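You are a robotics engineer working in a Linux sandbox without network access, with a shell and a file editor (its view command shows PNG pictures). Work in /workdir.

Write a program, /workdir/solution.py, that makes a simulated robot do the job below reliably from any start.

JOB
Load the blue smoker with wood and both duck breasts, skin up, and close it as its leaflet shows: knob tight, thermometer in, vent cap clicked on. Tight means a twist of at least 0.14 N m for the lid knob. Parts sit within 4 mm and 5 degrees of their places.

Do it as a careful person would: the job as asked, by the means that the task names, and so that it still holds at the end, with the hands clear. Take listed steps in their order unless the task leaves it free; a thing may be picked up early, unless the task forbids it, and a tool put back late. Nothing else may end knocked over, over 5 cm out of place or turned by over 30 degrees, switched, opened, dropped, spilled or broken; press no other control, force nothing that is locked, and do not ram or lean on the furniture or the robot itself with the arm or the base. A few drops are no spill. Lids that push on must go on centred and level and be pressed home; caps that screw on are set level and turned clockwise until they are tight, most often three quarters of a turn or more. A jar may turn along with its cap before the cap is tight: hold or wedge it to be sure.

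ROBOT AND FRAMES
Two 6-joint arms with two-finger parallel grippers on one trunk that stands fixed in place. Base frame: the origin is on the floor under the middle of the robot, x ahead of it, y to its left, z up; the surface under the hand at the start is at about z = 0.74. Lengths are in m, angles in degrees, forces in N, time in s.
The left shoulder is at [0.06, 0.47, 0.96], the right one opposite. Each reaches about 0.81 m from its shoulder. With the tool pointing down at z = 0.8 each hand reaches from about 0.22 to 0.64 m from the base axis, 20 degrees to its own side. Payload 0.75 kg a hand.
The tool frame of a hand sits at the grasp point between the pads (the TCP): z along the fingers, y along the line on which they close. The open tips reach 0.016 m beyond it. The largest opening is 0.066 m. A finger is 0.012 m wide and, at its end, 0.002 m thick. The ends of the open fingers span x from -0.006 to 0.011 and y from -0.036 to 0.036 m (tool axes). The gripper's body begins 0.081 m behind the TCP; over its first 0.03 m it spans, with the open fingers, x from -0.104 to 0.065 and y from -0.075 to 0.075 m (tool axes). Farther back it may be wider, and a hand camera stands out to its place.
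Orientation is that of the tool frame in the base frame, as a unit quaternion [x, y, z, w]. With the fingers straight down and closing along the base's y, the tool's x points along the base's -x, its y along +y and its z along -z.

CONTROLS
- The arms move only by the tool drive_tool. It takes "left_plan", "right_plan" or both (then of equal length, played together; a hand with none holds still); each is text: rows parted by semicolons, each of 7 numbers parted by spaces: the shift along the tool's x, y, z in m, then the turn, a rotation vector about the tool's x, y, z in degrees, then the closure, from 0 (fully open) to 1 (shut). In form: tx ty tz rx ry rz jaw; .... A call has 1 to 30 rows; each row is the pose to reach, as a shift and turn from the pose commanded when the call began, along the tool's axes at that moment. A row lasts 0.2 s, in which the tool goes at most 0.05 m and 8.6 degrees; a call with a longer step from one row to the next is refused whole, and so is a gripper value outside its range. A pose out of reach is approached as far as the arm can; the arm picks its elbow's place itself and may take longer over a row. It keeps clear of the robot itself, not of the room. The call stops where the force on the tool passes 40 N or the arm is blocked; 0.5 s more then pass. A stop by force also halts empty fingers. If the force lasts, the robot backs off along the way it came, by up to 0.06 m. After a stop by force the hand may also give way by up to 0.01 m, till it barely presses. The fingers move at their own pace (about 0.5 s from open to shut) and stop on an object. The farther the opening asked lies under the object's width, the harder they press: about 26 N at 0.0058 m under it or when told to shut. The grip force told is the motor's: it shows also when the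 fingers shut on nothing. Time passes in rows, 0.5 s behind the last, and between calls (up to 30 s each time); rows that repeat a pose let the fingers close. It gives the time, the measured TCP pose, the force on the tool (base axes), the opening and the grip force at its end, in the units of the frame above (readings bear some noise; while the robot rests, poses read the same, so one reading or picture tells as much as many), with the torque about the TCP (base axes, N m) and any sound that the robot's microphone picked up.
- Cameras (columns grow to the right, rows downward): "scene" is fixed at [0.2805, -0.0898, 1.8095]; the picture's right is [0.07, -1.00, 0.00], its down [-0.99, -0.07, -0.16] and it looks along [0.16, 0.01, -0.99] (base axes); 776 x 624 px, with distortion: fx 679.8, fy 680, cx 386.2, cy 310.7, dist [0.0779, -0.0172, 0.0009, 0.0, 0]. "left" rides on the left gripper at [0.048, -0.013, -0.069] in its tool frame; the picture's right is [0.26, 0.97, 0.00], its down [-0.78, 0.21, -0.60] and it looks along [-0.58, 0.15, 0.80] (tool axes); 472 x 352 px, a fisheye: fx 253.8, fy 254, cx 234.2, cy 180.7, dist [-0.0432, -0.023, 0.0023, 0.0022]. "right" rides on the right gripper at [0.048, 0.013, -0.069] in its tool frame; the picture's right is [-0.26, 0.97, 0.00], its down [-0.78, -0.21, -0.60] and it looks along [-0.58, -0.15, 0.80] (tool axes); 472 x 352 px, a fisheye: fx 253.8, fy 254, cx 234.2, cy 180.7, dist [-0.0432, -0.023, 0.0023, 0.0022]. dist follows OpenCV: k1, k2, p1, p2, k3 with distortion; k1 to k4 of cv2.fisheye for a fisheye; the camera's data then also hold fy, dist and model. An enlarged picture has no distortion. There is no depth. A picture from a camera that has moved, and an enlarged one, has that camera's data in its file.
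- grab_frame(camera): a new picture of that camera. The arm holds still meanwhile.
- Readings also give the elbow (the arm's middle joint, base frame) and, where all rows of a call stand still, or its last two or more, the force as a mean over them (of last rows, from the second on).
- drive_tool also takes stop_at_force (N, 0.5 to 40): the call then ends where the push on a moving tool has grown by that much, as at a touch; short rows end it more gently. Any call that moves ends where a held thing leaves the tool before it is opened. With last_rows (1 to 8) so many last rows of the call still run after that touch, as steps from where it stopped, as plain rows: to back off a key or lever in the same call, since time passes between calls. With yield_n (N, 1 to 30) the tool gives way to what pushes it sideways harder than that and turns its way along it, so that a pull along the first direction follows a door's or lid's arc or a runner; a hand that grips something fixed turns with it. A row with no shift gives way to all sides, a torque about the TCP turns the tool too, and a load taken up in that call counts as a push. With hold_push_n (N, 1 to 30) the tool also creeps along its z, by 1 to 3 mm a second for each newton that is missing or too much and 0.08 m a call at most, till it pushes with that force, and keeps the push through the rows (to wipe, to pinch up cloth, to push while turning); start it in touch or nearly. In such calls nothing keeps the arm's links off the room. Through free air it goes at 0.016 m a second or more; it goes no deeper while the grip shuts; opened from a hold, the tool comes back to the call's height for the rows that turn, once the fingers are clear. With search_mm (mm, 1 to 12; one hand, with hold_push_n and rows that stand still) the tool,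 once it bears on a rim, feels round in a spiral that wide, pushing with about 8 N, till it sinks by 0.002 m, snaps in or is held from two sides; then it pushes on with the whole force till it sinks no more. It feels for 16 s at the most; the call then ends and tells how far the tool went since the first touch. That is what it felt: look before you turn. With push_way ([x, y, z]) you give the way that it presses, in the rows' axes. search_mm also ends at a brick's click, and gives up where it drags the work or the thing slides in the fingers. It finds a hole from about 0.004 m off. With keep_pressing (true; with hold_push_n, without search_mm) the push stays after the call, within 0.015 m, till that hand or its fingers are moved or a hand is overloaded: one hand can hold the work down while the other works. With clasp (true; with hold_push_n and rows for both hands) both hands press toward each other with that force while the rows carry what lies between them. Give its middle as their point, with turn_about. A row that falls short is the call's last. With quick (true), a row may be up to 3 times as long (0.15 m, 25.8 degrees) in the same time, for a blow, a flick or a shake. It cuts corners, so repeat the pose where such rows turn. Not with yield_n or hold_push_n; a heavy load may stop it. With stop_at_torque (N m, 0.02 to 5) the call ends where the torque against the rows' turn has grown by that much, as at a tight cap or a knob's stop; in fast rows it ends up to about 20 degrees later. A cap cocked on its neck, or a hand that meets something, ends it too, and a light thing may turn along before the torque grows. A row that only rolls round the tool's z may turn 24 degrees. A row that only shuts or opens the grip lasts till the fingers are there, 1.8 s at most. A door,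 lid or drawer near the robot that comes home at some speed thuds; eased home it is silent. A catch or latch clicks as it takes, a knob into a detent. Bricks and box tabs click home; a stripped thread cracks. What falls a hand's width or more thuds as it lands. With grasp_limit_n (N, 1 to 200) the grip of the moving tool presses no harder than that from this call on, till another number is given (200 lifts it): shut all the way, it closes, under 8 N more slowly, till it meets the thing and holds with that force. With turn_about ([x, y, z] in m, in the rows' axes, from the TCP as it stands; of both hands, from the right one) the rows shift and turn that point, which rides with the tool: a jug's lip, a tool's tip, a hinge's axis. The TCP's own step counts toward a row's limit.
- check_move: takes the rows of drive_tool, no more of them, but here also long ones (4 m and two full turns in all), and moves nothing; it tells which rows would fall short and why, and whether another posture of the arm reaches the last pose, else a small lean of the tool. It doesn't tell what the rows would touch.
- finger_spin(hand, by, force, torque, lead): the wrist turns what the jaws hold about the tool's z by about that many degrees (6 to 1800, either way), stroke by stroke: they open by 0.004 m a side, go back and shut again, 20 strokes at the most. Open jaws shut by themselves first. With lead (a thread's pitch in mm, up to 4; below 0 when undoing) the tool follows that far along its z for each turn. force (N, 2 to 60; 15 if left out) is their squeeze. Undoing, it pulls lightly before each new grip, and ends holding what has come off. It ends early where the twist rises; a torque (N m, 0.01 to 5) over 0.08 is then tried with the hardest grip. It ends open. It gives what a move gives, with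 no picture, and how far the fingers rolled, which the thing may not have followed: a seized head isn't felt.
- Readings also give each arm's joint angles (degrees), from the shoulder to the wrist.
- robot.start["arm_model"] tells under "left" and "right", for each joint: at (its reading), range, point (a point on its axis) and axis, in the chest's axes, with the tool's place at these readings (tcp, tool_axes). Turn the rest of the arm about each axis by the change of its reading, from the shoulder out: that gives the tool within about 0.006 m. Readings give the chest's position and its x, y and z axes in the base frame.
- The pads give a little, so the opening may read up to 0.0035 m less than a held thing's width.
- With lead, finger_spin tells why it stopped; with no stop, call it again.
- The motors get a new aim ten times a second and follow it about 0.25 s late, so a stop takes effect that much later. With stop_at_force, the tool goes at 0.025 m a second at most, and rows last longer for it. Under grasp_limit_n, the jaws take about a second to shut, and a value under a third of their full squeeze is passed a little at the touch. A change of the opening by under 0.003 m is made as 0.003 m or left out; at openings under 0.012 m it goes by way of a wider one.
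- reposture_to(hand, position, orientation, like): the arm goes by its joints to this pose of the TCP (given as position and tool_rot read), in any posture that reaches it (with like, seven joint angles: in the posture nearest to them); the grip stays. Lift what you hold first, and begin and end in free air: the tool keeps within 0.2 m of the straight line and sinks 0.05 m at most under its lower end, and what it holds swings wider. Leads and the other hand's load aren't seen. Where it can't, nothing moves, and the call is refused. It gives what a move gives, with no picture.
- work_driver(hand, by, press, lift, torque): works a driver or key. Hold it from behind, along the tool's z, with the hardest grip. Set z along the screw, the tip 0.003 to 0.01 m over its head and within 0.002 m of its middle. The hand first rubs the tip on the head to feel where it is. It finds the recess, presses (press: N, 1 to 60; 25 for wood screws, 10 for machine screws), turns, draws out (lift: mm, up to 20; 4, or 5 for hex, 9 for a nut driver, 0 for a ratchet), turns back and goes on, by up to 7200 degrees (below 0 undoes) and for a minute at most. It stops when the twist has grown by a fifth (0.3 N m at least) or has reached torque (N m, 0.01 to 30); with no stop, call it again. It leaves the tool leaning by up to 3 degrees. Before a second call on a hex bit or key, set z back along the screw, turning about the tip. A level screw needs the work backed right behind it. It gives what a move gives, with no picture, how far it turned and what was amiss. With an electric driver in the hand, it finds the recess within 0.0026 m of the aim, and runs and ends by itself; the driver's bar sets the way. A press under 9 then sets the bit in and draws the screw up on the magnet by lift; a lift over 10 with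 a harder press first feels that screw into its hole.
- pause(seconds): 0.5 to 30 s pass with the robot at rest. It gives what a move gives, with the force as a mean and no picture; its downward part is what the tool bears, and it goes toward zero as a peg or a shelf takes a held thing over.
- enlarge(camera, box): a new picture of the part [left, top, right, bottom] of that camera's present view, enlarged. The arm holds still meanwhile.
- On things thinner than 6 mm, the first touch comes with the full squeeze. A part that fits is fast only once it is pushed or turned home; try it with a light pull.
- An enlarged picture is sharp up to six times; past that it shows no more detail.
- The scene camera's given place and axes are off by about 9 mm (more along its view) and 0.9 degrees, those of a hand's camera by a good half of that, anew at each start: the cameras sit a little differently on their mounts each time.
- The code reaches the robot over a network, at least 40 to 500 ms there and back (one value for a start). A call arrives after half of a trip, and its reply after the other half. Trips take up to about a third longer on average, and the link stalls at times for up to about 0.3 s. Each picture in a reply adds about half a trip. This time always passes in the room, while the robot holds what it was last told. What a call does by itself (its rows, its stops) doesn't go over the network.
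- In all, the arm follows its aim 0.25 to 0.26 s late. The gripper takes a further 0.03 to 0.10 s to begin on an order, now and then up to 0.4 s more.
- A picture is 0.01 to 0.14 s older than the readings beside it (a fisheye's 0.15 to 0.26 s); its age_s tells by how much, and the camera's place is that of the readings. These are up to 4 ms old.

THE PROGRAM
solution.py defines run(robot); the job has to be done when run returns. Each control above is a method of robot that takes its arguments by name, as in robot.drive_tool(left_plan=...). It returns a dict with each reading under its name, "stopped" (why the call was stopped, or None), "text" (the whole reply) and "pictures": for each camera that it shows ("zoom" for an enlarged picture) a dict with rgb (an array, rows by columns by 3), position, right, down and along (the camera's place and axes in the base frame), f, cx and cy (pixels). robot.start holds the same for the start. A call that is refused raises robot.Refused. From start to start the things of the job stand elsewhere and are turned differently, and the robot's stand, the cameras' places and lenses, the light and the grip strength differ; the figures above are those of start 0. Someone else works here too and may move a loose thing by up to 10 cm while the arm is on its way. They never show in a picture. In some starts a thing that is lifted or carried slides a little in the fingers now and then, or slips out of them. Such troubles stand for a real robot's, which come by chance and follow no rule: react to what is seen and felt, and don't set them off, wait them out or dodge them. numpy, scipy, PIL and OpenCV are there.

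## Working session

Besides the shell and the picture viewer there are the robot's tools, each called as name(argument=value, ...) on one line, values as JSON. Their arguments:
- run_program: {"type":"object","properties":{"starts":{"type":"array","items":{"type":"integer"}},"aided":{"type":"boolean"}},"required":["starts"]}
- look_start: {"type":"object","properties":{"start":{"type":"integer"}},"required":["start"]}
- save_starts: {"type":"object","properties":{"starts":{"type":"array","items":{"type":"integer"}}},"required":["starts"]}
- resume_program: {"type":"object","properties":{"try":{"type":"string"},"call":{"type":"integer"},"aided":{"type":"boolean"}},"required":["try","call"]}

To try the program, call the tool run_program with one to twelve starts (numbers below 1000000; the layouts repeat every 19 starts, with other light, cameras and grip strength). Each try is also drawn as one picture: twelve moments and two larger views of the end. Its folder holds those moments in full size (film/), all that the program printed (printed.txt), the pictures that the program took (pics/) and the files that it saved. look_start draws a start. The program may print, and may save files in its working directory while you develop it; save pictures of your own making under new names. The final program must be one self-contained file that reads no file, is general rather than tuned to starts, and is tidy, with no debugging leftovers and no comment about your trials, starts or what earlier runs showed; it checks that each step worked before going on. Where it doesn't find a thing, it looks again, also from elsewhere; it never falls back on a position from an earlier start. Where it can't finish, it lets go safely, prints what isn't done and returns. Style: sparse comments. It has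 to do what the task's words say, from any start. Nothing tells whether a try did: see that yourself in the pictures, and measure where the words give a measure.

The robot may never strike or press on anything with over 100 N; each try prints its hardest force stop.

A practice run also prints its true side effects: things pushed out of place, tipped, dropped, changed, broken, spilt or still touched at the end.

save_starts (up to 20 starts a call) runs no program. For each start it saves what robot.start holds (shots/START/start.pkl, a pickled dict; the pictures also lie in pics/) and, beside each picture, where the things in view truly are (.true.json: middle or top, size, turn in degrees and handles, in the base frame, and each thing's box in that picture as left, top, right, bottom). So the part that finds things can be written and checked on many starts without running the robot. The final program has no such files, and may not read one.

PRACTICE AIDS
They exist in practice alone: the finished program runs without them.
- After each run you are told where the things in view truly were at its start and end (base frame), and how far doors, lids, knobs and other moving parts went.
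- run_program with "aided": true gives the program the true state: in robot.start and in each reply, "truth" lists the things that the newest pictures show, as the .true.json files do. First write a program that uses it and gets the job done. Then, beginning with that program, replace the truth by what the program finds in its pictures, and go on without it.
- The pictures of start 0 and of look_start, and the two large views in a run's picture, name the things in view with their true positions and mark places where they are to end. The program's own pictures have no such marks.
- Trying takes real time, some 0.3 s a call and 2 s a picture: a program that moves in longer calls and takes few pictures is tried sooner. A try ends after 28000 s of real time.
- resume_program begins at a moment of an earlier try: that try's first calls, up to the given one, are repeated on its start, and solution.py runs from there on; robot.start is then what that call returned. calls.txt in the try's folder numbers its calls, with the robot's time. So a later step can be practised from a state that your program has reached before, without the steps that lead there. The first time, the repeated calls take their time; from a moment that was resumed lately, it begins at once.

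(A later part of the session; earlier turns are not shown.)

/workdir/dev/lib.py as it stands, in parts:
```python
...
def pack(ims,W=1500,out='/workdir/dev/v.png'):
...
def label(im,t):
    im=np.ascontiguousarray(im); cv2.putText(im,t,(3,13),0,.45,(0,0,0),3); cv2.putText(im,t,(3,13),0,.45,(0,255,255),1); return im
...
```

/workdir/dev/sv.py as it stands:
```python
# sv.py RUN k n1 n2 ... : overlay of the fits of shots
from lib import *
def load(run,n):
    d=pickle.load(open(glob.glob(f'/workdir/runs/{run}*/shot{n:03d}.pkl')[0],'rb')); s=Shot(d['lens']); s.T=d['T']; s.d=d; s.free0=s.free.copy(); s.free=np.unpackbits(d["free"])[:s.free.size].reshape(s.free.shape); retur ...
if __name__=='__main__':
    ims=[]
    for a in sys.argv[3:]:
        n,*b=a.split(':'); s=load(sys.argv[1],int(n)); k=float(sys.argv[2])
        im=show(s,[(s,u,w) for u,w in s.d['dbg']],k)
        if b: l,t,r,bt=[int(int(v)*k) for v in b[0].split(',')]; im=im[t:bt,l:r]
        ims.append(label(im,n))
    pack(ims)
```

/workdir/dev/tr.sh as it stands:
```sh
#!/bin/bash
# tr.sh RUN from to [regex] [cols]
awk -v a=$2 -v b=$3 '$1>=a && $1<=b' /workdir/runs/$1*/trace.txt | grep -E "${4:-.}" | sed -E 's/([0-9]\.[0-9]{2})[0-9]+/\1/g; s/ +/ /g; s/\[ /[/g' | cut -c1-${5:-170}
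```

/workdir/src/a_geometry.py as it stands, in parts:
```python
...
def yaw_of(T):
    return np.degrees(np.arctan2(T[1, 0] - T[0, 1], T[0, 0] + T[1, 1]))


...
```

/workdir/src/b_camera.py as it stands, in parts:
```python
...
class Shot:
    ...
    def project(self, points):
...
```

run_program(starts=[139,140,141,142,143,144,145,146,147,148,149,150], aided=true)

```text
start 139: the program ran to its end; ended at 1898 s after 988 calls; force stops 0; side effects: none; picture: runs/047_start139/film.png
truly, at the start (base frame, m): smoker pan middle [0.589, 0.183, 0.771], turned -97.0 degrees; cherry wood block middle [0.375, -0.054, 0.748], turned 80.0 degrees; cherry wood block middle [0.431, 0.106, 0.748], turned 125.0 degrees; cherry wood block middle [0.367, -0.139, 0.748], turned -65.0 degrees; drip guard middle [0.608, 0.016, 0.758], turned -98.0 degrees; wire smoker grid middle [0.606, -0.142, 0.755], turned -87.0 degrees; cured duck breast middle [0.416, 0.374, 0.761], turned -93.0 degrees; cured duck breast middle [0.414, 0.23, 0.761], turned -89.0 degrees; smoker lid middle [0.592, 0.356, 0.766], turned -87.0 degrees; lid thermometer middle [0.426, 0.038, 0.772], turned -129.0 degrees; lid knob middle [0.344, -0.227, 0.754], turned -109.0 degrees; vent cap middle [0.4, 0.007, 0.788], turned 51.0 degrees; thermometer stand middle [0.414, 0.024, 0.76], turned -129.0 degrees; narrow meat board middle [0.415, 0.302, 0.744], turned -91.0 degrees; smoked duck chunk middle [0.449, -0.274, 0.762], turned 99.0 degrees; smoked duck chunk middle [0.523, -0.274, 0.762], turned 90.0 degrees
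truly, at the end (base frame, m): smoker pan middle [0.298, 0.01, 0.771], turned -91.0 degrees; smoker lid middle [0.299, 0.009, 0.821], turned -91.0 degrees; lid thermometer middle [0.382, 0.008, 0.835], turned -91.0 degrees; lid knob middle [0.299, 0.009, 0.849], turned 173.0 degrees; vent cap middle [0.229, 0.01, 0.844], turned 90.0 degrees
Setback: the right arm stopped: stopped in row 20 (right hand): the held thing left the tool; the commanded pose is now the measured one.
The guard is 4.9 mm and 0.3 degrees off its place.
Setback: the left arm stopped: stopped in row 8 (left hand): the held thing left the tool; the commanded pose is now the measured one.
The smoker is loaded and closed.

start 140: the program ran to its end; ended at 1706 s after 935 calls; force stops 0; side effects: none; picture: runs/047_start140/film.png
truly, at the start (base frame, m): smoker pan middle [0.596, 0.068, 0.771], turned -81.0 degrees; cherry wood block middle [0.358, -0.097, 0.748], turned 112.0 degrees; cherry wood block middle [0.451, -0.285, 0.748], turned -169.0 degrees; cherry wood block middle [0.365, -0.152, 0.748], turned 63.0 degrees; drip guard middle [0.604, -0.093, 0.758], turned -94.0 degrees; wire smoker grid middle [0.599, -0.249, 0.755], turned -85.0 degrees; cured duck breast middle [0.41, 0.262, 0.761], turned -94.0 degrees; cured duck breast middle [0.406, 0.118, 0.761], turned -90.0 degrees; smoker lid middle [0.597, 0.245, 0.766], turned -90.0 degrees; lid thermometer middle [0.426, -0.021, 0.772], turned -90.0 degrees; lid knob middle [0.298, -0.074, 0.754], turned -139.0 degrees; vent cap middle [0.425, -0.061, 0.788], turned 90.0 degrees; thermometer stand middle [0.426, -0.039, 0.76], turned -90.0 degrees; smoked duck chunk middle [0.449, -0.374,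 0.762], turned 99.0 degrees; narrow meat board middle [0.408, 0.19, 0.744], turned -92.0 degrees; smoked duck chunk middle [0.523, -0.374, 0.762], turned 90.0 degrees
truly, at the end (base frame, m): smoker pan middle [0.296, -0.04, 0.771], turned -89.0 degrees; smoker lid middle [0.297, -0.039, 0.821], turned -89.0 degrees; lid thermometer middle [0.38, -0.038, 0.835], turned -90.0 degrees; lid knob middle [0.297, -0.039, 0.849], turned 72.0 degrees; vent cap middle [0.227, -0.04, 0.844], turned 136.0 degrees
Setback: the duck is not seen in the hand.
The smoker is loaded and closed.

start 141: the program ran to its end; ended at 1558 s after 871 calls; force stops 0; side effects: none; picture: runs/047_start141/film.png
truly, at the start (base frame, m): smoker pan middle [0.586, -0.045, 0.771], turned -91.0 degrees; cherry wood block middle [0.399, -0.071, 0.748], turned 2.0 degrees; cherry wood block middle [0.344, -0.223, 0.748], turned 157.0 degrees; cherry wood block middle [0.325, -0.124, 0.748], turned 43.0 degrees; drip guard middle [0.593, -0.188, 0.758], turned -90.0 degrees; wire smoker grid middle [0.592, -0.342, 0.755], turned -84.0 degrees; cured duck breast middle [0.416, 0.175, 0.761], turned -93.0 degrees; cured duck breast middle [0.414, 0.031, 0.761], turned -89.0 degrees; smoker lid middle [0.596, 0.12, 0.766], turned -89.0 degrees; lid thermometer middle [0.449, -0.158, 0.772], turned -97.0 degrees; lid knob middle [0.337, -0.286, 0.754], turned -13.0 degrees; vent cap middle [0.444, -0.198, 0.788], turned 83.0 degrees; thermometer stand middle [0.447, -0.176, 0.76], turned -97.0 degrees; narrow meat board middle [0.415, 0.103, 0.744], turned -91.0 degrees; smoked duck chunk middle [0.449, -0.474, 0.762], turned 99.0 degrees; smoked duck chunk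 middle [0.523, -0.474, 0.762], turned 90.0 degrees
truly, at the end (base frame, m): smoker pan middle [0.302, -0.123, 0.771], turned -90.0 degrees; smoker lid middle [0.302, -0.122, 0.821], turned -90.0 degrees; lid thermometer middle [0.386, -0.122, 0.835], turned -91.0 degrees; lid knob middle [0.302, -0.122, 0.849], turned -47.0 degrees; vent cap middle [0.232, -0.122, 0.844], turned 136.0 degrees
Setback: the block is not where it was.
The smoker is loaded and closed.

start 142: the program ran to its end; ended at 1403 s after 909 calls; force stops 0; side effects: none; picture: runs/047_start142/film.png
truly, at the start (base frame, m): smoker pan middle [0.587, 0.174, 0.771], turned -95.0 degrees; cherry wood block middle [0.433, -0.103, 0.748], turned 140.0 degrees; cherry wood block middle [0.326, 0.055, 0.748], turned 137.0 degrees; cherry wood block middle [0.339, -0.156, 0.748], turned -48.0 degrees; drip guard middle [0.582, -0.001, 0.758], turned -90.0 degrees; wire smoker grid middle [0.589, -0.149, 0.755], turned -91.0 degrees; cured duck breast middle [0.401, 0.362, 0.761], turned -106.0 degrees; cured duck breast middle [0.367, 0.222, 0.761], turned -102.0 degrees; smoker lid middle [0.605, 0.365, 0.766], turned -92.0 degrees; lid thermometer middle [0.431, 0.082, 0.772], turned -86.0 degrees; lid knob middle [0.287, -0.075, 0.754], turned -60.0 degrees; vent cap middle [0.434, 0.043, 0.788], turned 94.0 degrees; thermometer stand middle [0.432, 0.064, 0.76], turned -86.0 degrees; narrow meat board middle [0.384, 0.292, 0.744], turned -104.0 degrees; smoked duck chunk middle [0.449, -0.274, 0.762], turned 99.0 degrees; smoked duck chunk middle [0.523, -0.274, 0.762], turned 90.0 degrees
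truly, at the end (base frame, m): smoker pan middle [0.292, 0.0, 0.771], turned -90.0 degrees; smoker lid middle [0.292, -0.001, 0.821], turned -90.0 degrees; lid thermometer middle [0.376, -0.001, 0.835], turned -91.0 degrees; lid knob middle [0.292, -0.001, 0.849], turned -142.0 degrees; vent cap middle [0.222, -0.001, 0.844], turned 103.0 degrees
The smoker is loaded and closed.

start 143: the program ran to its end; ended at 1235 s after 816 calls; force stops 0; side effects: none; picture: runs/047_start143/film.png
truly, at the start (base frame, m): smoker pan middle [0.593, 0.182, 0.771], turned -91.0 degrees; cherry wood block middle [0.465, -0.001, 0.748], turned 74.0 degrees; cherry wood block middle [0.325, 0.206, 0.748], turned -179.0 degrees; cherry wood block middle [0.452, -0.198, 0.748], turned -40.0 degrees; drip guard middle [0.599, 0.024, 0.758], turned -93.0 degrees; wire smoker grid middle [0.62, -0.139, 0.755], turned -95.0 degrees; cured duck breast middle [0.438, 0.34, 0.761], turned -93.0 degrees; cured duck breast middle [0.435, 0.196, 0.761], turned -89.0 degrees; smoker lid middle [0.603, 0.366, 0.766], turned -92.0 degrees; lid thermometer middle [0.389, 0.066, 0.772], turned -104.0 degrees; lid knob middle [0.373, -0.228, 0.754], turned -172.0 degrees; vent cap middle [0.379, 0.027, 0.788], turned 76.0 degrees; thermometer stand middle [0.384, 0.048, 0.76], turned -104.0 degrees; narrow meat board middle [0.436, 0.268, 0.744], turned -91.0 degrees; smoked duck chunk middle [0.449, -0.274, 0.762], turned 99.0 degrees; smoked duck chunk middle [0.523, -0.274, 0.762], turned 90.0 degrees
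truly, at the end (base frame, m): smoker pan middle [0.305, 0.019, 0.771], turned -91.0 degrees; smoker lid middle [0.306, 0.018, 0.821], turned -91.0 degrees; lid thermometer middle [0.389, 0.017, 0.835], turned -92.0 degrees; lid knob middle [0.306, 0.018, 0.849], turned 112.0 degrees; vent cap middle [0.236, 0.02, 0.844], turned 93.0 degrees
Setback: no hand can bring the stand back.
Setback: no hand can bring the stand back.
Setback: no hand can bring the stand back.
Setback: no hand can bring the stand back.
Setback: no hand can bring the stand back.
Not done: put the stand back.

start 144: the program ran to its end; ended at 1349 s after 903 calls; force stops 0; side effects: none; picture: runs/047_start144/film.png
truly, at the start (base frame, m): smoker pan middle [0.596, 0.059, 0.771], turned -92.0 degrees; cherry wood block middle [0.312, 0.049, 0.748], turned -174.0 degrees; cherry wood block middle [0.28, 0.0, 0.748], turned -4.0 degrees; cherry wood block middle [0.35, -0.242, 0.748], turned 172.0 degrees; drip guard middle [0.576, -0.1, 0.758], turned -99.0 degrees; wire smoker grid middle [0.549, -0.265, 0.755], turned -90.0 degrees; cured duck breast middle [0.419, 0.246, 0.761], turned -95.0 degrees; cured duck breast middle [0.411, 0.102, 0.761], turned -91.0 degrees; smoker lid middle [0.595, 0.245, 0.766], turned -77.0 degrees; lid thermometer middle [0.427, -0.014, 0.772], turned -92.0 degrees; lid knob middle [0.296, -0.327, 0.754], turned 75.0 degrees; vent cap middle [0.426, -0.054, 0.788], turned 88.0 degrees; narrow meat board middle [0.415, 0.174, 0.744], turned -93.0 degrees; thermometer stand middle [0.427, -0.032, 0.76], turned -92.0 degrees; smoked duck chunk middle [0.449, -0.374, 0.762], turned 99.0 degrees; smoked duck chunk middle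 [0.523, -0.374, 0.762], turned 90.0 degrees
truly, at the end (base frame, m): smoker pan middle [0.305, -0.047, 0.771], turned -90.0 degrees; wire smoker grid middle [0.306, -0.046, 0.801], turned 90.0 degrees; smoker lid middle [0.306, -0.046, 0.821], turned -90.0 degrees; lid thermometer middle [0.27, -0.18, 0.772], turned -90.0 degrees; lid knob middle [0.306, -0.046, 0.849], turned 32.0 degrees; vent cap middle [0.236, -0.046, 0.844], turned 135.0 degrees; thermometer stand middle [0.269, -0.198, 0.76], turned -90.0 degrees
Setback: the cap does not click on.
Setback: the cap does not click on.
Setback: the cap does not click on.
Setback: the cap does not click on.
Setback: the cap does not click on.
Setback: the cap does not click on.
Not done: put in the thermometer, click the cap on, put the stand back.

start 145: the program ran to its end; ended at 1364 s after 899 calls; force stops 0; side effects: none; picture: runs/047_start145/film.png
truly, at the start (base frame, m): smoker pan middle [0.605, 0.167, 0.771], turned -89.0 degrees; cherry wood block middle [0.369, -0.053, 0.748], turned 169.0 degrees; cherry wood block middle [0.405, -0.194, 0.748], turned -90.0 degrees; cherry wood block middle [0.34, -0.268, 0.748], turned 113.0 degrees; drip guard middle [0.604, 0.016, 0.758], turned -91.0 degrees; wire smoker grid middle [0.615, -0.156, 0.755], turned -95.0 degrees; cured duck breast middle [0.382, 0.371, 0.761], turned -84.0 degrees; cured duck breast middle [0.402, 0.228, 0.761], turned -80.0 degrees; smoker lid middle [0.594, 0.331, 0.766], turned -84.0 degrees; lid thermometer middle [0.457, 0.04, 0.772], turned -93.0 degrees; lid knob middle [0.275, 0.119, 0.754], turned 153.0 degrees; vent cap middle [0.455, 0.0, 0.788], turned 87.0 degrees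; thermometer stand middle [0.456, 0.022, 0.76], turned -93.0 degrees; narrow meat board middle [0.392, 0.3, 0.744], turned -82.0 degrees; smoked duck chunk middle [0.449, -0.274, 0.762], turned 99.0 degrees; smoked duck chunk middle [0.523, -0.274, 0.762], turned 90.0 degrees
truly, at the end (base frame, m): smoker pan middle [0.298, 0.002, 0.771], turned -90.0 degrees; smoker lid middle [0.298, 0.002, 0.821], turned -90.0 degrees; lid thermometer middle [0.381, 0.002, 0.835], turned -90.0 degrees; lid knob middle [0.298, 0.002, 0.849], turned 72.0 degrees; vent cap middle [0.228, 0.001, 0.844], turned 90.0 degrees
The smoker is loaded and closed.

start 146: the program ran to its end; ended at 1248 s after 802 calls; force stops 0; side effects: none; picture: runs/047_start146/film.png
truly, at the start (base frame, m): smoker pan middle [0.604, 0.157, 0.771], turned -88.0 degrees; cherry wood block middle [0.426, -0.151, 0.748], turned 155.0 degrees; cherry wood block middle [0.356, -0.145, 0.748], turned -119.0 degrees; cherry wood block middle [0.29, -0.219, 0.748], turned 53.0 degrees; drip guard middle [0.589, 0.012, 0.758], turned -91.0 degrees; wire smoker grid middle [0.618, -0.152, 0.755], turned -90.0 degrees; cured duck breast middle [0.383, 0.341, 0.761], turned -92.0 degrees; cured duck breast middle [0.382, 0.197, 0.761], turned -88.0 degrees; smoker lid middle [0.594, 0.328, 0.766], turned -98.0 degrees; lid thermometer middle [0.406, 0.074, 0.772], turned -60.0 degrees; lid knob middle [0.352, -0.046, 0.754], turned -124.0 degrees; vent cap middle [0.426, 0.039, 0.788], turned 120.0 degrees; narrow meat board middle [0.382, 0.269, 0.744], turned -90.0 degrees; thermometer stand middle [0.415, 0.058, 0.76], turned -60.0 degrees; smoked duck chunk middle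 [0.449, -0.274, 0.762], turned 99.0 degrees; smoked duck chunk middle [0.523, -0.274, 0.762], turned 90.0 degrees
truly, at the end (base frame, m): smoker pan middle [0.301, -0.002, 0.771], turned -90.0 degrees; smoker lid middle [0.302, -0.003, 0.821], turned -90.0 degrees; lid thermometer middle [0.385, -0.002, 0.835], turned -90.0 degrees; lid knob middle [0.302, -0.003, 0.849], turned 120.0 degrees; vent cap middle [0.232, -0.003, 0.844], turned 89.0 degrees
The smoker is loaded and closed.

start 147: the program ran to its end; ended at 1467 s after 841 calls; force stops 0; side effects: none; picture: runs/047_start147/film.png
truly, at the start (base frame, m): smoker pan middle [0.603, 0.168, 0.771], turned -93.0 degrees; cherry wood block middle [0.355, -0.147, 0.748], turned 88.0 degrees; cherry wood block middle [0.433, -0.037, 0.748], turned -65.0 degrees; cherry wood block middle [0.329, -0.257, 0.748], turned -77.0 degrees; drip guard middle [0.585, 0.006, 0.758], turned -95.0 degrees; wire smoker grid middle [0.57, -0.152, 0.755], turned -86.0 degrees; cured duck breast middle [0.399, 0.337, 0.761], turned -106.0 degrees; cured duck breast middle [0.365, 0.197, 0.761], turned -102.0 degrees; smoker lid middle [0.587, 0.355, 0.766], turned -92.0 degrees; lid thermometer middle [0.39, 0.077, 0.772], turned -61.0 degrees; lid knob middle [0.276, -0.031, 0.754], turned 84.0 degrees; vent cap middle [0.409, 0.042, 0.788], turned 119.0 degrees; narrow meat board middle [0.382, 0.267, 0.744], turned -104.0 degrees; thermometer stand middle [0.399, 0.062, 0.76], turned -61.0 degrees; smoked duck chunk middle [0.449, -0.274, 0.762], turned 99.0 degrees; smoked duck chunk middle [0.523, -0.274, 0.762], turned 90.0 degrees
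truly, at the end (base frame, m): smoker pan middle [0.299, -0.005, 0.771], turned -88.0 degrees; smoker lid middle [0.3, -0.006, 0.821], turned -88.0 degrees; lid thermometer middle [0.383, -0.004, 0.835], turned -90.0 degrees; lid knob middle [0.3, -0.006, 0.849], turned 0.0 degrees; vent cap middle [0.23, -0.008, 0.844], turned 92.0 degrees
Setback: the block is not where it was.
The smoker is loaded and closed.

start 148: the program ran to its end; ended at 1382 s after 803 calls; force stops 0; side effects: none; picture: runs/047_start148/film.png
truly, at the start (base frame, m): smoker pan middle [0.599, 0.066, 0.771], turned -82.0 degrees; cherry wood block middle [0.312, -0.303, 0.748], turned 30.0 degrees; cherry wood block middle [0.396, -0.091, 0.748], turned -89.0 degrees; cherry wood block middle [0.353, -0.224, 0.748], turned 93.0 degrees; drip guard middle [0.615, -0.094, 0.758], turned -89.0 degrees; wire smoker grid middle [0.607, -0.253, 0.755], turned -90.0 degrees; cured duck breast middle [0.376, 0.236, 0.761], turned -83.0 degrees; cured duck breast middle [0.398, 0.094, 0.761], turned -79.0 degrees; smoker lid middle [0.597, 0.255, 0.766], turned -89.0 degrees; lid thermometer middle [0.466, -0.065, 0.772], turned -107.0 degrees; lid knob middle [0.368, -0.162, 0.754], turned -32.0 degrees; vent cap middle [0.455, -0.104, 0.788], turned 73.0 degrees; thermometer stand middle [0.461, -0.082, 0.76], turned -107.0 degrees; narrow meat board middle [0.387, 0.165, 0.744], turned -81.0 degrees; smoked duck chunk middle [0.449, -0.374, 0.762], turned 99.0 degrees; smoked duck chunk middle [0.523, -0.374, 0.762], turned 90.0 degrees
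truly, at the end (base frame, m): smoker pan middle [0.299, -0.062, 0.771], turned -90.0 degrees; smoker lid middle [0.299, -0.062, 0.821], turned -89.0 degrees; lid thermometer middle [0.382, -0.061, 0.835], turned -90.0 degrees; lid knob middle [0.299, -0.062, 0.849], turned -174.0 degrees; vent cap middle [0.229, -0.063, 0.844], turned 137.0 degrees
Setback: the block is not where it was.
The smoker is loaded and closed.

start 149: the program ran to its end; ended at 1367 s after 900 calls; force stops 0; side effects: none; picture: runs/047_start149/film.png
truly, at the start (base frame, m): smoker pan middle [0.606, 0.178, 0.771], turned -85.0 degrees; cherry wood block middle [0.413, -0.064, 0.748], turned 129.0 degrees; cherry wood block middle [0.328, -0.035, 0.748], turned 4.0 degrees; cherry wood block middle [0.327, -0.093, 0.748], turned 99.0 degrees; drip guard middle [0.6, 0.013, 0.758], turned -90.0 degrees; wire smoker grid middle [0.57, -0.133, 0.755], turned -92.0 degrees; cured duck breast middle [0.369, 0.344, 0.761], turned -85.0 degrees; cured duck breast middle [0.387, 0.201, 0.761], turned -81.0 degrees; smoker lid middle [0.597, 0.347, 0.766], turned -92.0 degrees; lid thermometer middle [0.418, 0.04, 0.772], turned -98.0 degrees; lid knob middle [0.289, 0.028, 0.754], turned 68.0 degrees; vent cap middle [0.413, 0.0, 0.788], turned 82.0 degrees; narrow meat board middle [0.378, 0.273, 0.744], turned -83.0 degrees; thermometer stand middle [0.416, 0.022, 0.76], turned -98.0 degrees; smoked duck chunk middle [0.449, -0.274, 0.762], turned 99.0 degrees
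truly, at the end (base frame, m): smoker pan middle [0.3, 0.021, 0.771], turned -91.0 degrees; smoker lid middle [0.301, 0.02, 0.821], turned -91.0 degrees; lid thermometer middle [0.384, 0.018, 0.835], turned -92.0 degrees; lid knob middle [0.301, 0.02, 0.849], turned 55.0 degrees; vent cap middle [0.231, 0.022, 0.844], turned 88.0 degrees
Setback: the block is not where it was.
The duck is 3.6 mm and 1.9 degrees off its place.
The duck is 6.7 mm and 2.4 degrees off its place.
The smoker is loaded and closed.

start 150: the program ran to its end; ended at 1465 s after 906 calls; force stops 0; side effects: none; picture: runs/047_start150/film.png
truly, at the start (base frame, m): smoker pan middle [0.608, 0.077, 0.771], turned -90.0 degrees; cherry wood block middle [0.365, -0.125, 0.748], turned 10.0 degrees; cherry wood block middle [0.309, -0.303, 0.748], turned -113.0 degrees; cherry wood block middle [0.444, -0.17, 0.748], turned 41.0 degrees; drip guard middle [0.611, -0.098, 0.758], turned -81.0 degrees; wire smoker grid middle [0.616, -0.251, 0.755], turned 91.0 degrees; cured duck breast middle [0.358, 0.196, 0.761], turned -93.0 degrees; cured duck breast middle [0.356, 0.052, 0.761], turned -89.0 degrees; smoker lid middle [0.593, 0.253, 0.766], turned -99.0 degrees; lid thermometer middle [0.439, -0.046, 0.772], turned -99.0 degrees; lid knob middle [0.38, -0.258, 0.754], turned 130.0 degrees; vent cap middle [0.433, -0.086, 0.788], turned 81.0 degrees; narrow meat board middle [0.357, 0.124, 0.744], turned -91.0 degrees; thermometer stand middle [0.436, -0.064, 0.76], turned -99.0 degrees; smoked duck chunk middle [0.449, -0.374, 0.762], turned 99.0 degrees
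truly, at the end (base frame, m): smoker pan middle [0.297, -0.103, 0.771], turned -89.0 degrees; smoker lid middle [0.297, -0.103, 0.821], turned -89.0 degrees; lid thermometer middle [0.381, -0.101, 0.835], turned -89.0 degrees; lid knob middle [0.297, -0.103, 0.849], turned 55.0 degrees; vent cap middle [0.228, -0.104, 0.844], turned 136.0 degrees; narrow meat board middle [0.358, 0.124, 0.744], turned -91.0 degrees
Setback: the right arm stopped: stopped in row 5 (right hand): the held thing left the tool; the commanded pose is now the measured one.
Setback: the duck is not seen in the hand.
The smoker is loaded and closed.
```

```bash
cd /workdir/dev; python3 fin.py 047; grep -nE "STATE|!!!" ../runs/047_start144/trace.txt | tail -14 | cut -c1-150; grep -E " press " ../runs/047_start144/trace.txt | head -14 | cut -c1-330
```

```text
047_start139 bl 0.2/1 bl 1.0/1 bl 2.0/0 gu 2.2/0 gr 0.5/1 du 1.7/0 du 1.1/0 kn 0.0/0 ca 0.5/0 th 0.7/0 stand 35/-25 tw [0.34]
047_start140 bl 0.2/0 bl 2.2/1 bl 1.4/1 gu 2.0/1 gr 1.5/0 du 1.0/1 du 0.7/1 kn 0.0/0 ca 0.5/0 th 0.7/1 stand 12/8 tw [0.33]
047_start141 bl 1.0/0 bl 2.2/2 bl 1.4/3 gu 1.4/0 gr 2.9/0 du 1.8/1 du 0.6/1 kn 0.0/0 ca 0.5/0 th 0.9/1 stand 31/-7 tw [0.33]
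047_start142 bl 1.4/1 bl 1.4/0 bl 1.0/1 gu 1.4/0 gr 1.5/0 du 0.6/0 du 1.2/0 kn 0.0/0 ca 0.5/0 th 0.9/1 stand 36/5 tw [0.33]
047_start143 bl 2.2/1 bl 1.0/1 bl 2.2/0 gu 1.0/0 gr 2.3/0 du 1.9/1 du 1.5/0 kn 0.0/0 ca 0.5/0 th 0.7/1 stand 59/-19 tw [0.33]
047_start144 bl 1.4/1 bl 1.0/1 bl 1.0/0 gu 2.2/0 gr 2.3/1 du 1.2/1 du 1.8/1 kn 0.0/0 ca 0.5/0 stand 229/-2 tw [0.32]
047_start145 bl 1.4/1 bl 1.4/0 bl 1.0/0 gu 1.4/1 gr 2.1/0 du 0.6/0 du 2.5/1 kn 0.0/0 ca 1.1/0 th 0.6/0 stand 17/-3 tw [0.31]
047_start146 bl 1.0/0 bl 1.0/2 bl 0.2/1 gu 1.0/0 gr 1.5/0 du 0.8/1 du 1.5/0 kn 0.0/0 ca 0.5/0 th 1.2/0 stand 31/15 tw [0.31]
047_start147 bl 2.0/1 bl 1.0/1 bl 2.3/1 gu 2.0/0 gr 1.5/0 du 1.0/0 du 2.3/0 kn 0.0/0 ca 0.6/0 th 1.1/2 stand 39/16 tw [0.34]
047_start148 bl 3.0/1 bl 1.0/0 bl 1.0/1 gu 2.0/0 gr 2.1/0 du 1.3/0 du 2.5/0 kn 0.0/0 ca 0.5/0 th 0.7/1 stand 14/-17 tw [0.31]
047_start149 bl 1.0/1 bl 1.0/1 bl 0.2/0 gu 1.0/0 gr 2.1/0 du 0.7/1 du 0.7/1 kn 0.0/0 ca 0.5/0 th 0.8/1 stand 36/-11 tw [0.33]
047_start150 bl 1.4/1 bl 2.0/0 bl 1.0/2 gu 1.0/0 gr 2.1/0 du 1.5/0 du 2.9/0 kn 0.0/0 ca 1.1/0 th 1.0/0 stand 42/-10 tw [0.35]
2054:678 STATE [('cap', 'lid', -70.1, 41.5)]
2145:726 STATE [('cap', 'lid', -70.1, 41.5)]
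2261:769 STATE [('thermometer', 'lid', 83.3, 14)]
2299:786 !!! the cap does not click on 
2315:792 STATE [('thermometer', 'lid', 83.3, 14)]
2350:809 !!! the cap does not click on 
2366:815 STATE [('thermometer', 'lid', 83.3, 14)]
2403:832 !!! the cap does not click on 
2419:838 STATE [('thermometer', 'lid', 83.3, 14)]
2457:855 !!! the cap does not click on 
2473:861 STATE [('thermometer', 'lid', 83.3, 14)]
2507:876 !!! the cap does not click on 
2523:882 STATE [('thermometer', 'lid', 83.3, 14)]
2561:899 !!! the cap does not click on 
783 press right 10 {} at [235.8 -50.9 868.9] F [ 1.7  3.  14.6] 
784 press right 16 {} at [235.9 -50.7 868.7] F [ 0.2  0.2 20.2] 
785 press right 23 {} at [236.1 -50.5 868.7] F [-1.7 -3.8 28.5] 
786 press right 30 {} at [236.1 -50.2 868.7] F [-1.9 -6.5 33.8] 
806 press right 10 {} at [234.6 -50.7 868.2] F [-0.8 -2.7 17.5] 
807 press right 16 {} at [234.8 -50.6 868.2] F [-1.7 -2.9 20.1] 
808 press right 23 {} at [234.9 -50.4 868.2] F [-3.6 -8.  26.9] 
809 press right 30 {} at [235.1 -49.8 868.2] F [ -3.4 -10.8  34.8] 
829 press right 10 {} at [234.8 -49.5 868.9] F [ 0.1 -3.2 16. ] 
830 press right 16 {} at [234.8 -49.3 868.9] F [ 0.8  0.5 19.4] 
831 press right 23 {} at [235.  -49.  868.8] F [-0.4 -4.4 28.2] 
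832 press right 30 {} at [235.  -48.8 868.9] F [-2.  -8.9 35.1] 
852 press right 10 {} at [235.7 -48.  869.3] F [ 1.6  0.1 16.6] 
853 press right 16 {} at [235.8 -47.9 869.3] F [ 0.  -0.5 20.9] 
```

```bash
cd /workdir/dev; grep -E "STATE|!!!|GRASP stand" ../runs/047_start143/trace.txt | tail -14 | cut -c1-150; grep -hE " press .* (10|16|23|30) " ../runs/047_start14[0-35-9]/trace.txt | cut -c1-260
```

```text
757 GRASP stand left (0, 10, 8) [261.5 157.7 739.7]
791 STATE []
791 GRASP stand left (-91, 18, 0) [470.7  47.8 740. ]
806 STATE []
806 !!! no hand can bring the stand back 
808 STATE []
808 !!! no hand can bring the stand back 
810 STATE []
810 !!! no hand can bring the stand back 
812 STATE []
812 !!! no hand can bring the stand back 
814 STATE []
814 !!! no hand can bring the stand back 
816 STATE []
837 press right 10 {} at [229.6 -38.2 867.6] F [ 1.7  2.7 15.7] heard: snap
798 press right 10 {} at [ 230.3 -120.   866.6] F [-0.1  0.3 18.4] heard: snap
826 press left 10 {} at [223.4  -8.  868.8] F [-1.7  0.8 14.4] heard: snap
714 press left 10 {} at [228.4  16.  870.2] F [-0.7  1.5 15.9] 
715 press left 16 {} at [228.5  15.8 870.1] F [-2.   1.5 20.1] 
716 press left 23 {} at [228.7  15.6 869.9] F [-2.9  1.9 27.7] 
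717 press left 30 {} at [228.5  15.8 868.9] F [-1.7  5.9 36.3] heard: snap
824 press left 10 {} at [230.9  -2.3 869.1] F [ 0.4 -2.4 13.3] 
825 press left 16 {} at [231.1  -2.5 869. ] F [ 0.6 -6.  19.5] 
826 press left 23 {} at [231.4  -2.9 868.1] F [-0.1 -0.6 26.6] heard: snap
704 press left 10 {} at [227.1  -8.5 868.7] F [-2.8  5.7 14.2] heard: snap
745 press left 10 {} at [225.4 -11.3 869.4] F [ 0.6 -3.4 15.5] 
746 press left 16 {} at [225.3 -11.2 868.4] F [ 1.5 -4.7 19.2] heard: snap
730 press right 10 {} at [228.3 -63.7 869.8] F [ -3.6 -11.3  13.7] 
731 press right 16 {} at [228.5 -63.4 869.7] F [ 0.4 -4.8 21.1] 
732 press right 23 {} at [228.4 -63.5 868.8] F [-3.4 -9.4 27.7] heard: snap
809 press left 10 {} at [228.6  16.9 867.9] F [-1.6  5.2 14.4] heard: snap
```

```bash
cd /workdir/dev; grep -E "heard" ../runs/047_start144/trace.txt | cut -c1-260 | tail; ./tr.sh 047_start144 726 790 'AUDIT cap|REST|lowered|stirred|GRASP|press|heard' 220; grep -c . ../runs/047_start144/calls.txt; sed -n 760,765p ../runs/047_start144/calls.txt | cut -c1-200
```

```text
787 play right 3 dev [-0.2  1.9  0.2 -0.1 -0.8 -0.1] F [ -2.5 -10.9  26.2] w 7.0 {'grasp_limit_n': 200} heard: snap
726 GRASP cap right (0, 0, 8) [266.4 -222.1 780.4]
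739 AUDIT cap vs world err [-3.5 -2.3 0.9] yaw -0.0 tilt est 0.3 true 0 
745 AUDIT cap vs lid err [0.2 -0.6 -1.2] yaw -0.2 tilt est 0.5 true 0 true rel [-1. -71. 65.5] yaw -135.0
750 AUDIT cap vs lid err [-0.1 0.2 -0.7] yaw 0.1 tilt est 0.2 true 1 true rel [-0. -71. 57.5] yaw -135.0
754 AUDIT cap vs lid err [-0.2 0.2 -1. ] yaw -0.1 tilt est 0.7 true 1 true rel [-1. -69. 57.5] yaw -135.0
758 AUDIT cap vs lid err [0.5 0.2 -0.4] yaw -0.1 tilt est 0.5 true 1 true rel [-0. -71. 55.5] yaw -135.0
760 stirred to 4.0 miss [0.3 0.7 0.6 0.3 -0.2 -0.2]
761 lowered to 0.8 rest 0.5 [0. 0. 0.3 0.2 -0.1 -0.2]
762 lowered to -2.5 rest -1.5 [0.2 -0. -1. 0.3 -0.2 -0.2]
762 REST cap -1.50
766 AUDIT cap vs lid err [0.4 0.5 0.3] yaw 1.2 tilt est 0.3 true 0 true rel [-0. -70. 41.5] yaw -136.0
769 AUDIT cap vs lid err [0.2 0.8 0.3] yaw 1.2 tilt est 0.3 true 0 true rel [-0. -70. 41.5] yaw -136.0
769 GRASP cap right (0, 0, 17) [232.2 -50.1 837.1]
783 press right 10 {} at [235.8 -50.9 868.9] F [1.7 3. 14.6] 
784 press right 16 {} at [235.9 -50.7 868.7] F [0.2 0.2 20.2] 
785 press right 23 {} at [236.1 -50.5 868.7] F [-1.7 -3.8 28.5] 
786 press right 30 {} at [236.1 -50.2 868.7] F [-1.9 -6.5 33.8] 
787 play right 3 dev [-0.2 1.9 0.2 -0.1 -0.8 -0.1] F [-2.5 -10.9 26.2] w 7.0 {'grasp_limit_n': 200} heard: snap
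903
760 1126.8 s drive_tool
761 1127.9 s drive_tool
762 1128.9 s drive_tool
763 1130.2 s drive_tool
764 1131.5 s drive_tool
765 1134.1 s drive_tool
```

```bash
cd /workdir/dev; for d in ../runs/0[34]*/; do grep -hE "heard" $d/trace.txt 2>/dev/null | grep -E "snap|click" | sed -E "s|^([0-9]+) (play\|press) (left\|right) ([0-9]+).*heard: (.*)|$(basename $d) \1 \2 \4 \5|" ; done | awk '{print $3,$4,$5,$6}' | sort | uniq -c
```

```text
      1 play 3 snap 
     20 press 10 snap 
     12 press 16 snap 
     17 press 23 snap 
      3 press 30 snap 
```

```bash
cd /workdir/dev; ./tr.sh 047_start143 755 808 'AUDIT|GRASP|look|fit stand|play|zoom' 190 | tail -42
```

```text
777 play left 5 dev [-0.1 0.4 0.1 0.2 0.3 -0.2] F [2.4 -2.4 4. ] w 43.2 {} 
778 look left #230 at [469.1 50.3 794.8] q [-43.7 54.3 54.3 -7.6 62.3 49.7]
778 fit stand ok 0.81 81 [-0.2 -0.1 -1. 0.2 -0.1 0. ] sd [0.5 0.5 0.7 0.6 0.7 0.5]
778 AUDIT stand vs world err [-6.9 1.2 0.2] yaw 0.4 tilt est 0.4 true 0 
779 play left 4 dev [-0.1 0.5 0.2 0.2 0.3 -0.5] F [-2.6 1.4 3.3] w 43.2 {} 
780 play left 4 dev [-0.1 0.7 0.2 0.4 0.3 -0.4] F [-5.3 4.4 3.3] w 43.2 {} 
781 play left 3 dev [0.1 0.5 0.2 0.1 -0. 0.1] F [1.6 -1.7 3.4] w 43.2 {} 
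782 play left 4 dev [0. 0.6 0.2 0.2 0.3 0.2] F [-17.5 16.7 4.2] w 43.2 {} 
783 play left 4 dev [0.1 0.1 0.2 -0.2 0.2 0.2] F [10.7 -8.3 10.7] w 43.2 {} 
784 play left 3 dev [-0. 1.7 0.4 0.1 0.1 -0.1] F [-10.2 9.2 -2.6] w 43.2 {} 
785 play left 3 dev [-0. 1.7 0.3 0.2 0.1 -0.1] F [-8.4 7.8 -0.7] w 51.4 {'grasp_limit_n': 200} 
786 play left 10 dev [-0. 3.4 0.4 0.1 0.2 0.3] F [-2. 0.4 -8.5] w 51.4 {} 
787 look left #231 at [471.4 48.5 825.1] q [-43.7 52.2 52.3 -7.2 65.9 49.3]
787 fit stand ok 0.84 109 [0. -0. 0.2 -0.1 -0. 0.2] sd [2.3 2.4 1.2 0.4 0.4 2. ]
787 AUDIT stand vs world err [-7.3 0.8 0. ] yaw 0.6 tilt est 0.0 true 0 
788 play left 9 dev [-0. 3.2 -0.2 -0. 0.4 0.4] F [4.5 -5.1 -5.7] w 51.4 {} 
790 fit stand BAD 0.82 95 [-0.4 1.2 0.2 -0. -0.1 -0.1] sd [1.3 1.1 3.9 0.3 0.3 0.5]
791 zoom #233
791 AUDIT thermometer vs lid err [0.1 -0.3 0.4] yaw 0.6 tilt est 0.1 true 0 true rel [-0.4 83. 13.5] yaw -1.0
791 GRASP stand left (-91, 18, 0) [470.7 47.8 740. ]
793 play left 3 dev [-0.1 0.5 0.7 0.2 0.2 -0.2] F [-8.3 6.8 1.1] w 66.0 {'grasp_limit_n': 200} 
794 look left #234 at [510.1 51.2 915.5] q [-41.6 45.3 49.3 -5.4 65.1 141.6]
794 fit stand ok 0.94 84 [-0.6 -0.4 0. 0. 0.2 -0. ] sd [1.3 1.4 1.3 0.4 0.4 0.5]
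795 play left 9 dev [-0.1 0.3 -0.2 0.2 0.5 -0.3] F [4.7 -4. 5.3] w 40.1 {} 
796 look left #235 at [508.9 51.8 833.4] q [-41.6 49.4 57.4 -6.1 53.4 142.9]
796 fit stand ok 0.92 66 [-0.1 0.1 -0.3 0. 0.2 -0.1] sd [1. 1. 1.1 0.4 0.4 0.6]
797 play left 5 dev [-0.1 0.4 -0.3 0.3 0.5 -0.5] F [2.9 -2.4 3.8] w 40.1 {} 
798 look left #236 at [509.4 51.8 798.2] q [-41.6 52.6 58.4 -6.3 49.4 143.4]
798 fit stand ok 0.96 59 [-0.1 0.4 0.2 -0. 0. 0. ] sd [0.8 0.8 0.9 0.4 0.4 0.6]
799 play left 8 dev [-0.1 0.4 0. 0.4 0.3 -0.4] F [-1.3 1. 5.2] w 40.1 {} 
800 play left 20 dev [0.2 2.8 -0.2 0.4 0.1 -0.2] F [17.8 -15.3 -5.8] w 40.1 {} 
801 play left 16 dev [0. 2.9 1.1 0.2 -0.4 0.1] F [-1.3 3. -8.4] w 40.1 {} 
802 look left #237 at [466.2 53.1 857.4] q [-44.7 40.2 70.1 -4.7 49.3 139.7]
802 fit stand ok 0.57 42 [8.2 -4.9 0.6 -0. -0.1 7.8] sd [3.2 3.2 1. 0.4 0.4 5. ]
802 fit stand ok 0.7 55 [9.8 -3.5 3.3 -0.1 -0. 6.1] sd [5.6 5.6 2.3 0.6 0.6 6.4]
803 play left 6 dev [0. 2.7 1.2 0. -0.5 0.2] F [-0.3 0.7 -8.6] w 40.1 {} 
805 fit stand BAD 0.94 89 [1.4 -1.5 0. 0. 0. -0.1] sd [2.3 2.2 3.9 0.3 0.3 0.9]
806 zoom #239
806 AUDIT thermometer vs lid err [0.4 -0.3 0.4] yaw 0.5 tilt est 0.1 true 0 true rel [-0.4 83. 13.5] yaw -1.0
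807 fit stand BAD 0.94 88 [1.3 -1.5 0. 0. 0. -0.1] sd [2.3 2.2 3.9 0.3 0.3 0.9]
808 zoom #241
808 AUDIT thermometer vs lid err [0.4 -0.3 0.4] yaw 0.5 tilt est 0.1 true 0 true rel [-0.4 83. 13.5] yaw -1.0
```

```bash
cd /workdir/dev; python3 - <<'E'
from sv import *
ims=[]
for n in (232,238):
    s=load('047_start143',n); im=s.lens['rgb']; 
    c=s.project(np.array([[400,50,760.]]))[0].astype(int)
    ims.append(label(cv2.resize(im[c[1]-130:c[1]+130,c[0]-130:c[0]+130],None,fx=1.8,fy=1.8),str(n)))
for n in (236,237):
    s=load('047_start143',n); ims.append(label(s.lens['rgb'].copy(),str(n)))
    print({k:(v[1][:3,3],yaw_of(v[1])) for k,v in s.d['state'].items() if k in('stand','lid','board')})
pack(ims)
E
```

```text
{'lid': (array([298.2 ,  18.73, 794.96]), np.float64(-90.68487575970046)), 'stand': (array([470.43,  47.79, 740.02]), np.float64(-90.46686982773377)), 'board': (array([428.22, 269.59, 740.14]), np.float64(-90.87746500124182))}
{'lid': (array([298.13,  18.75, 794.97]), np.float64(-90.6847319352372)), 'stand': (array([434.54,  46.28, 740.06]), np.float64(-84.69094512482258)), 'board': (array([428.15, 269.61, 740.14]), np.float64(-90.87747324250721))}
```

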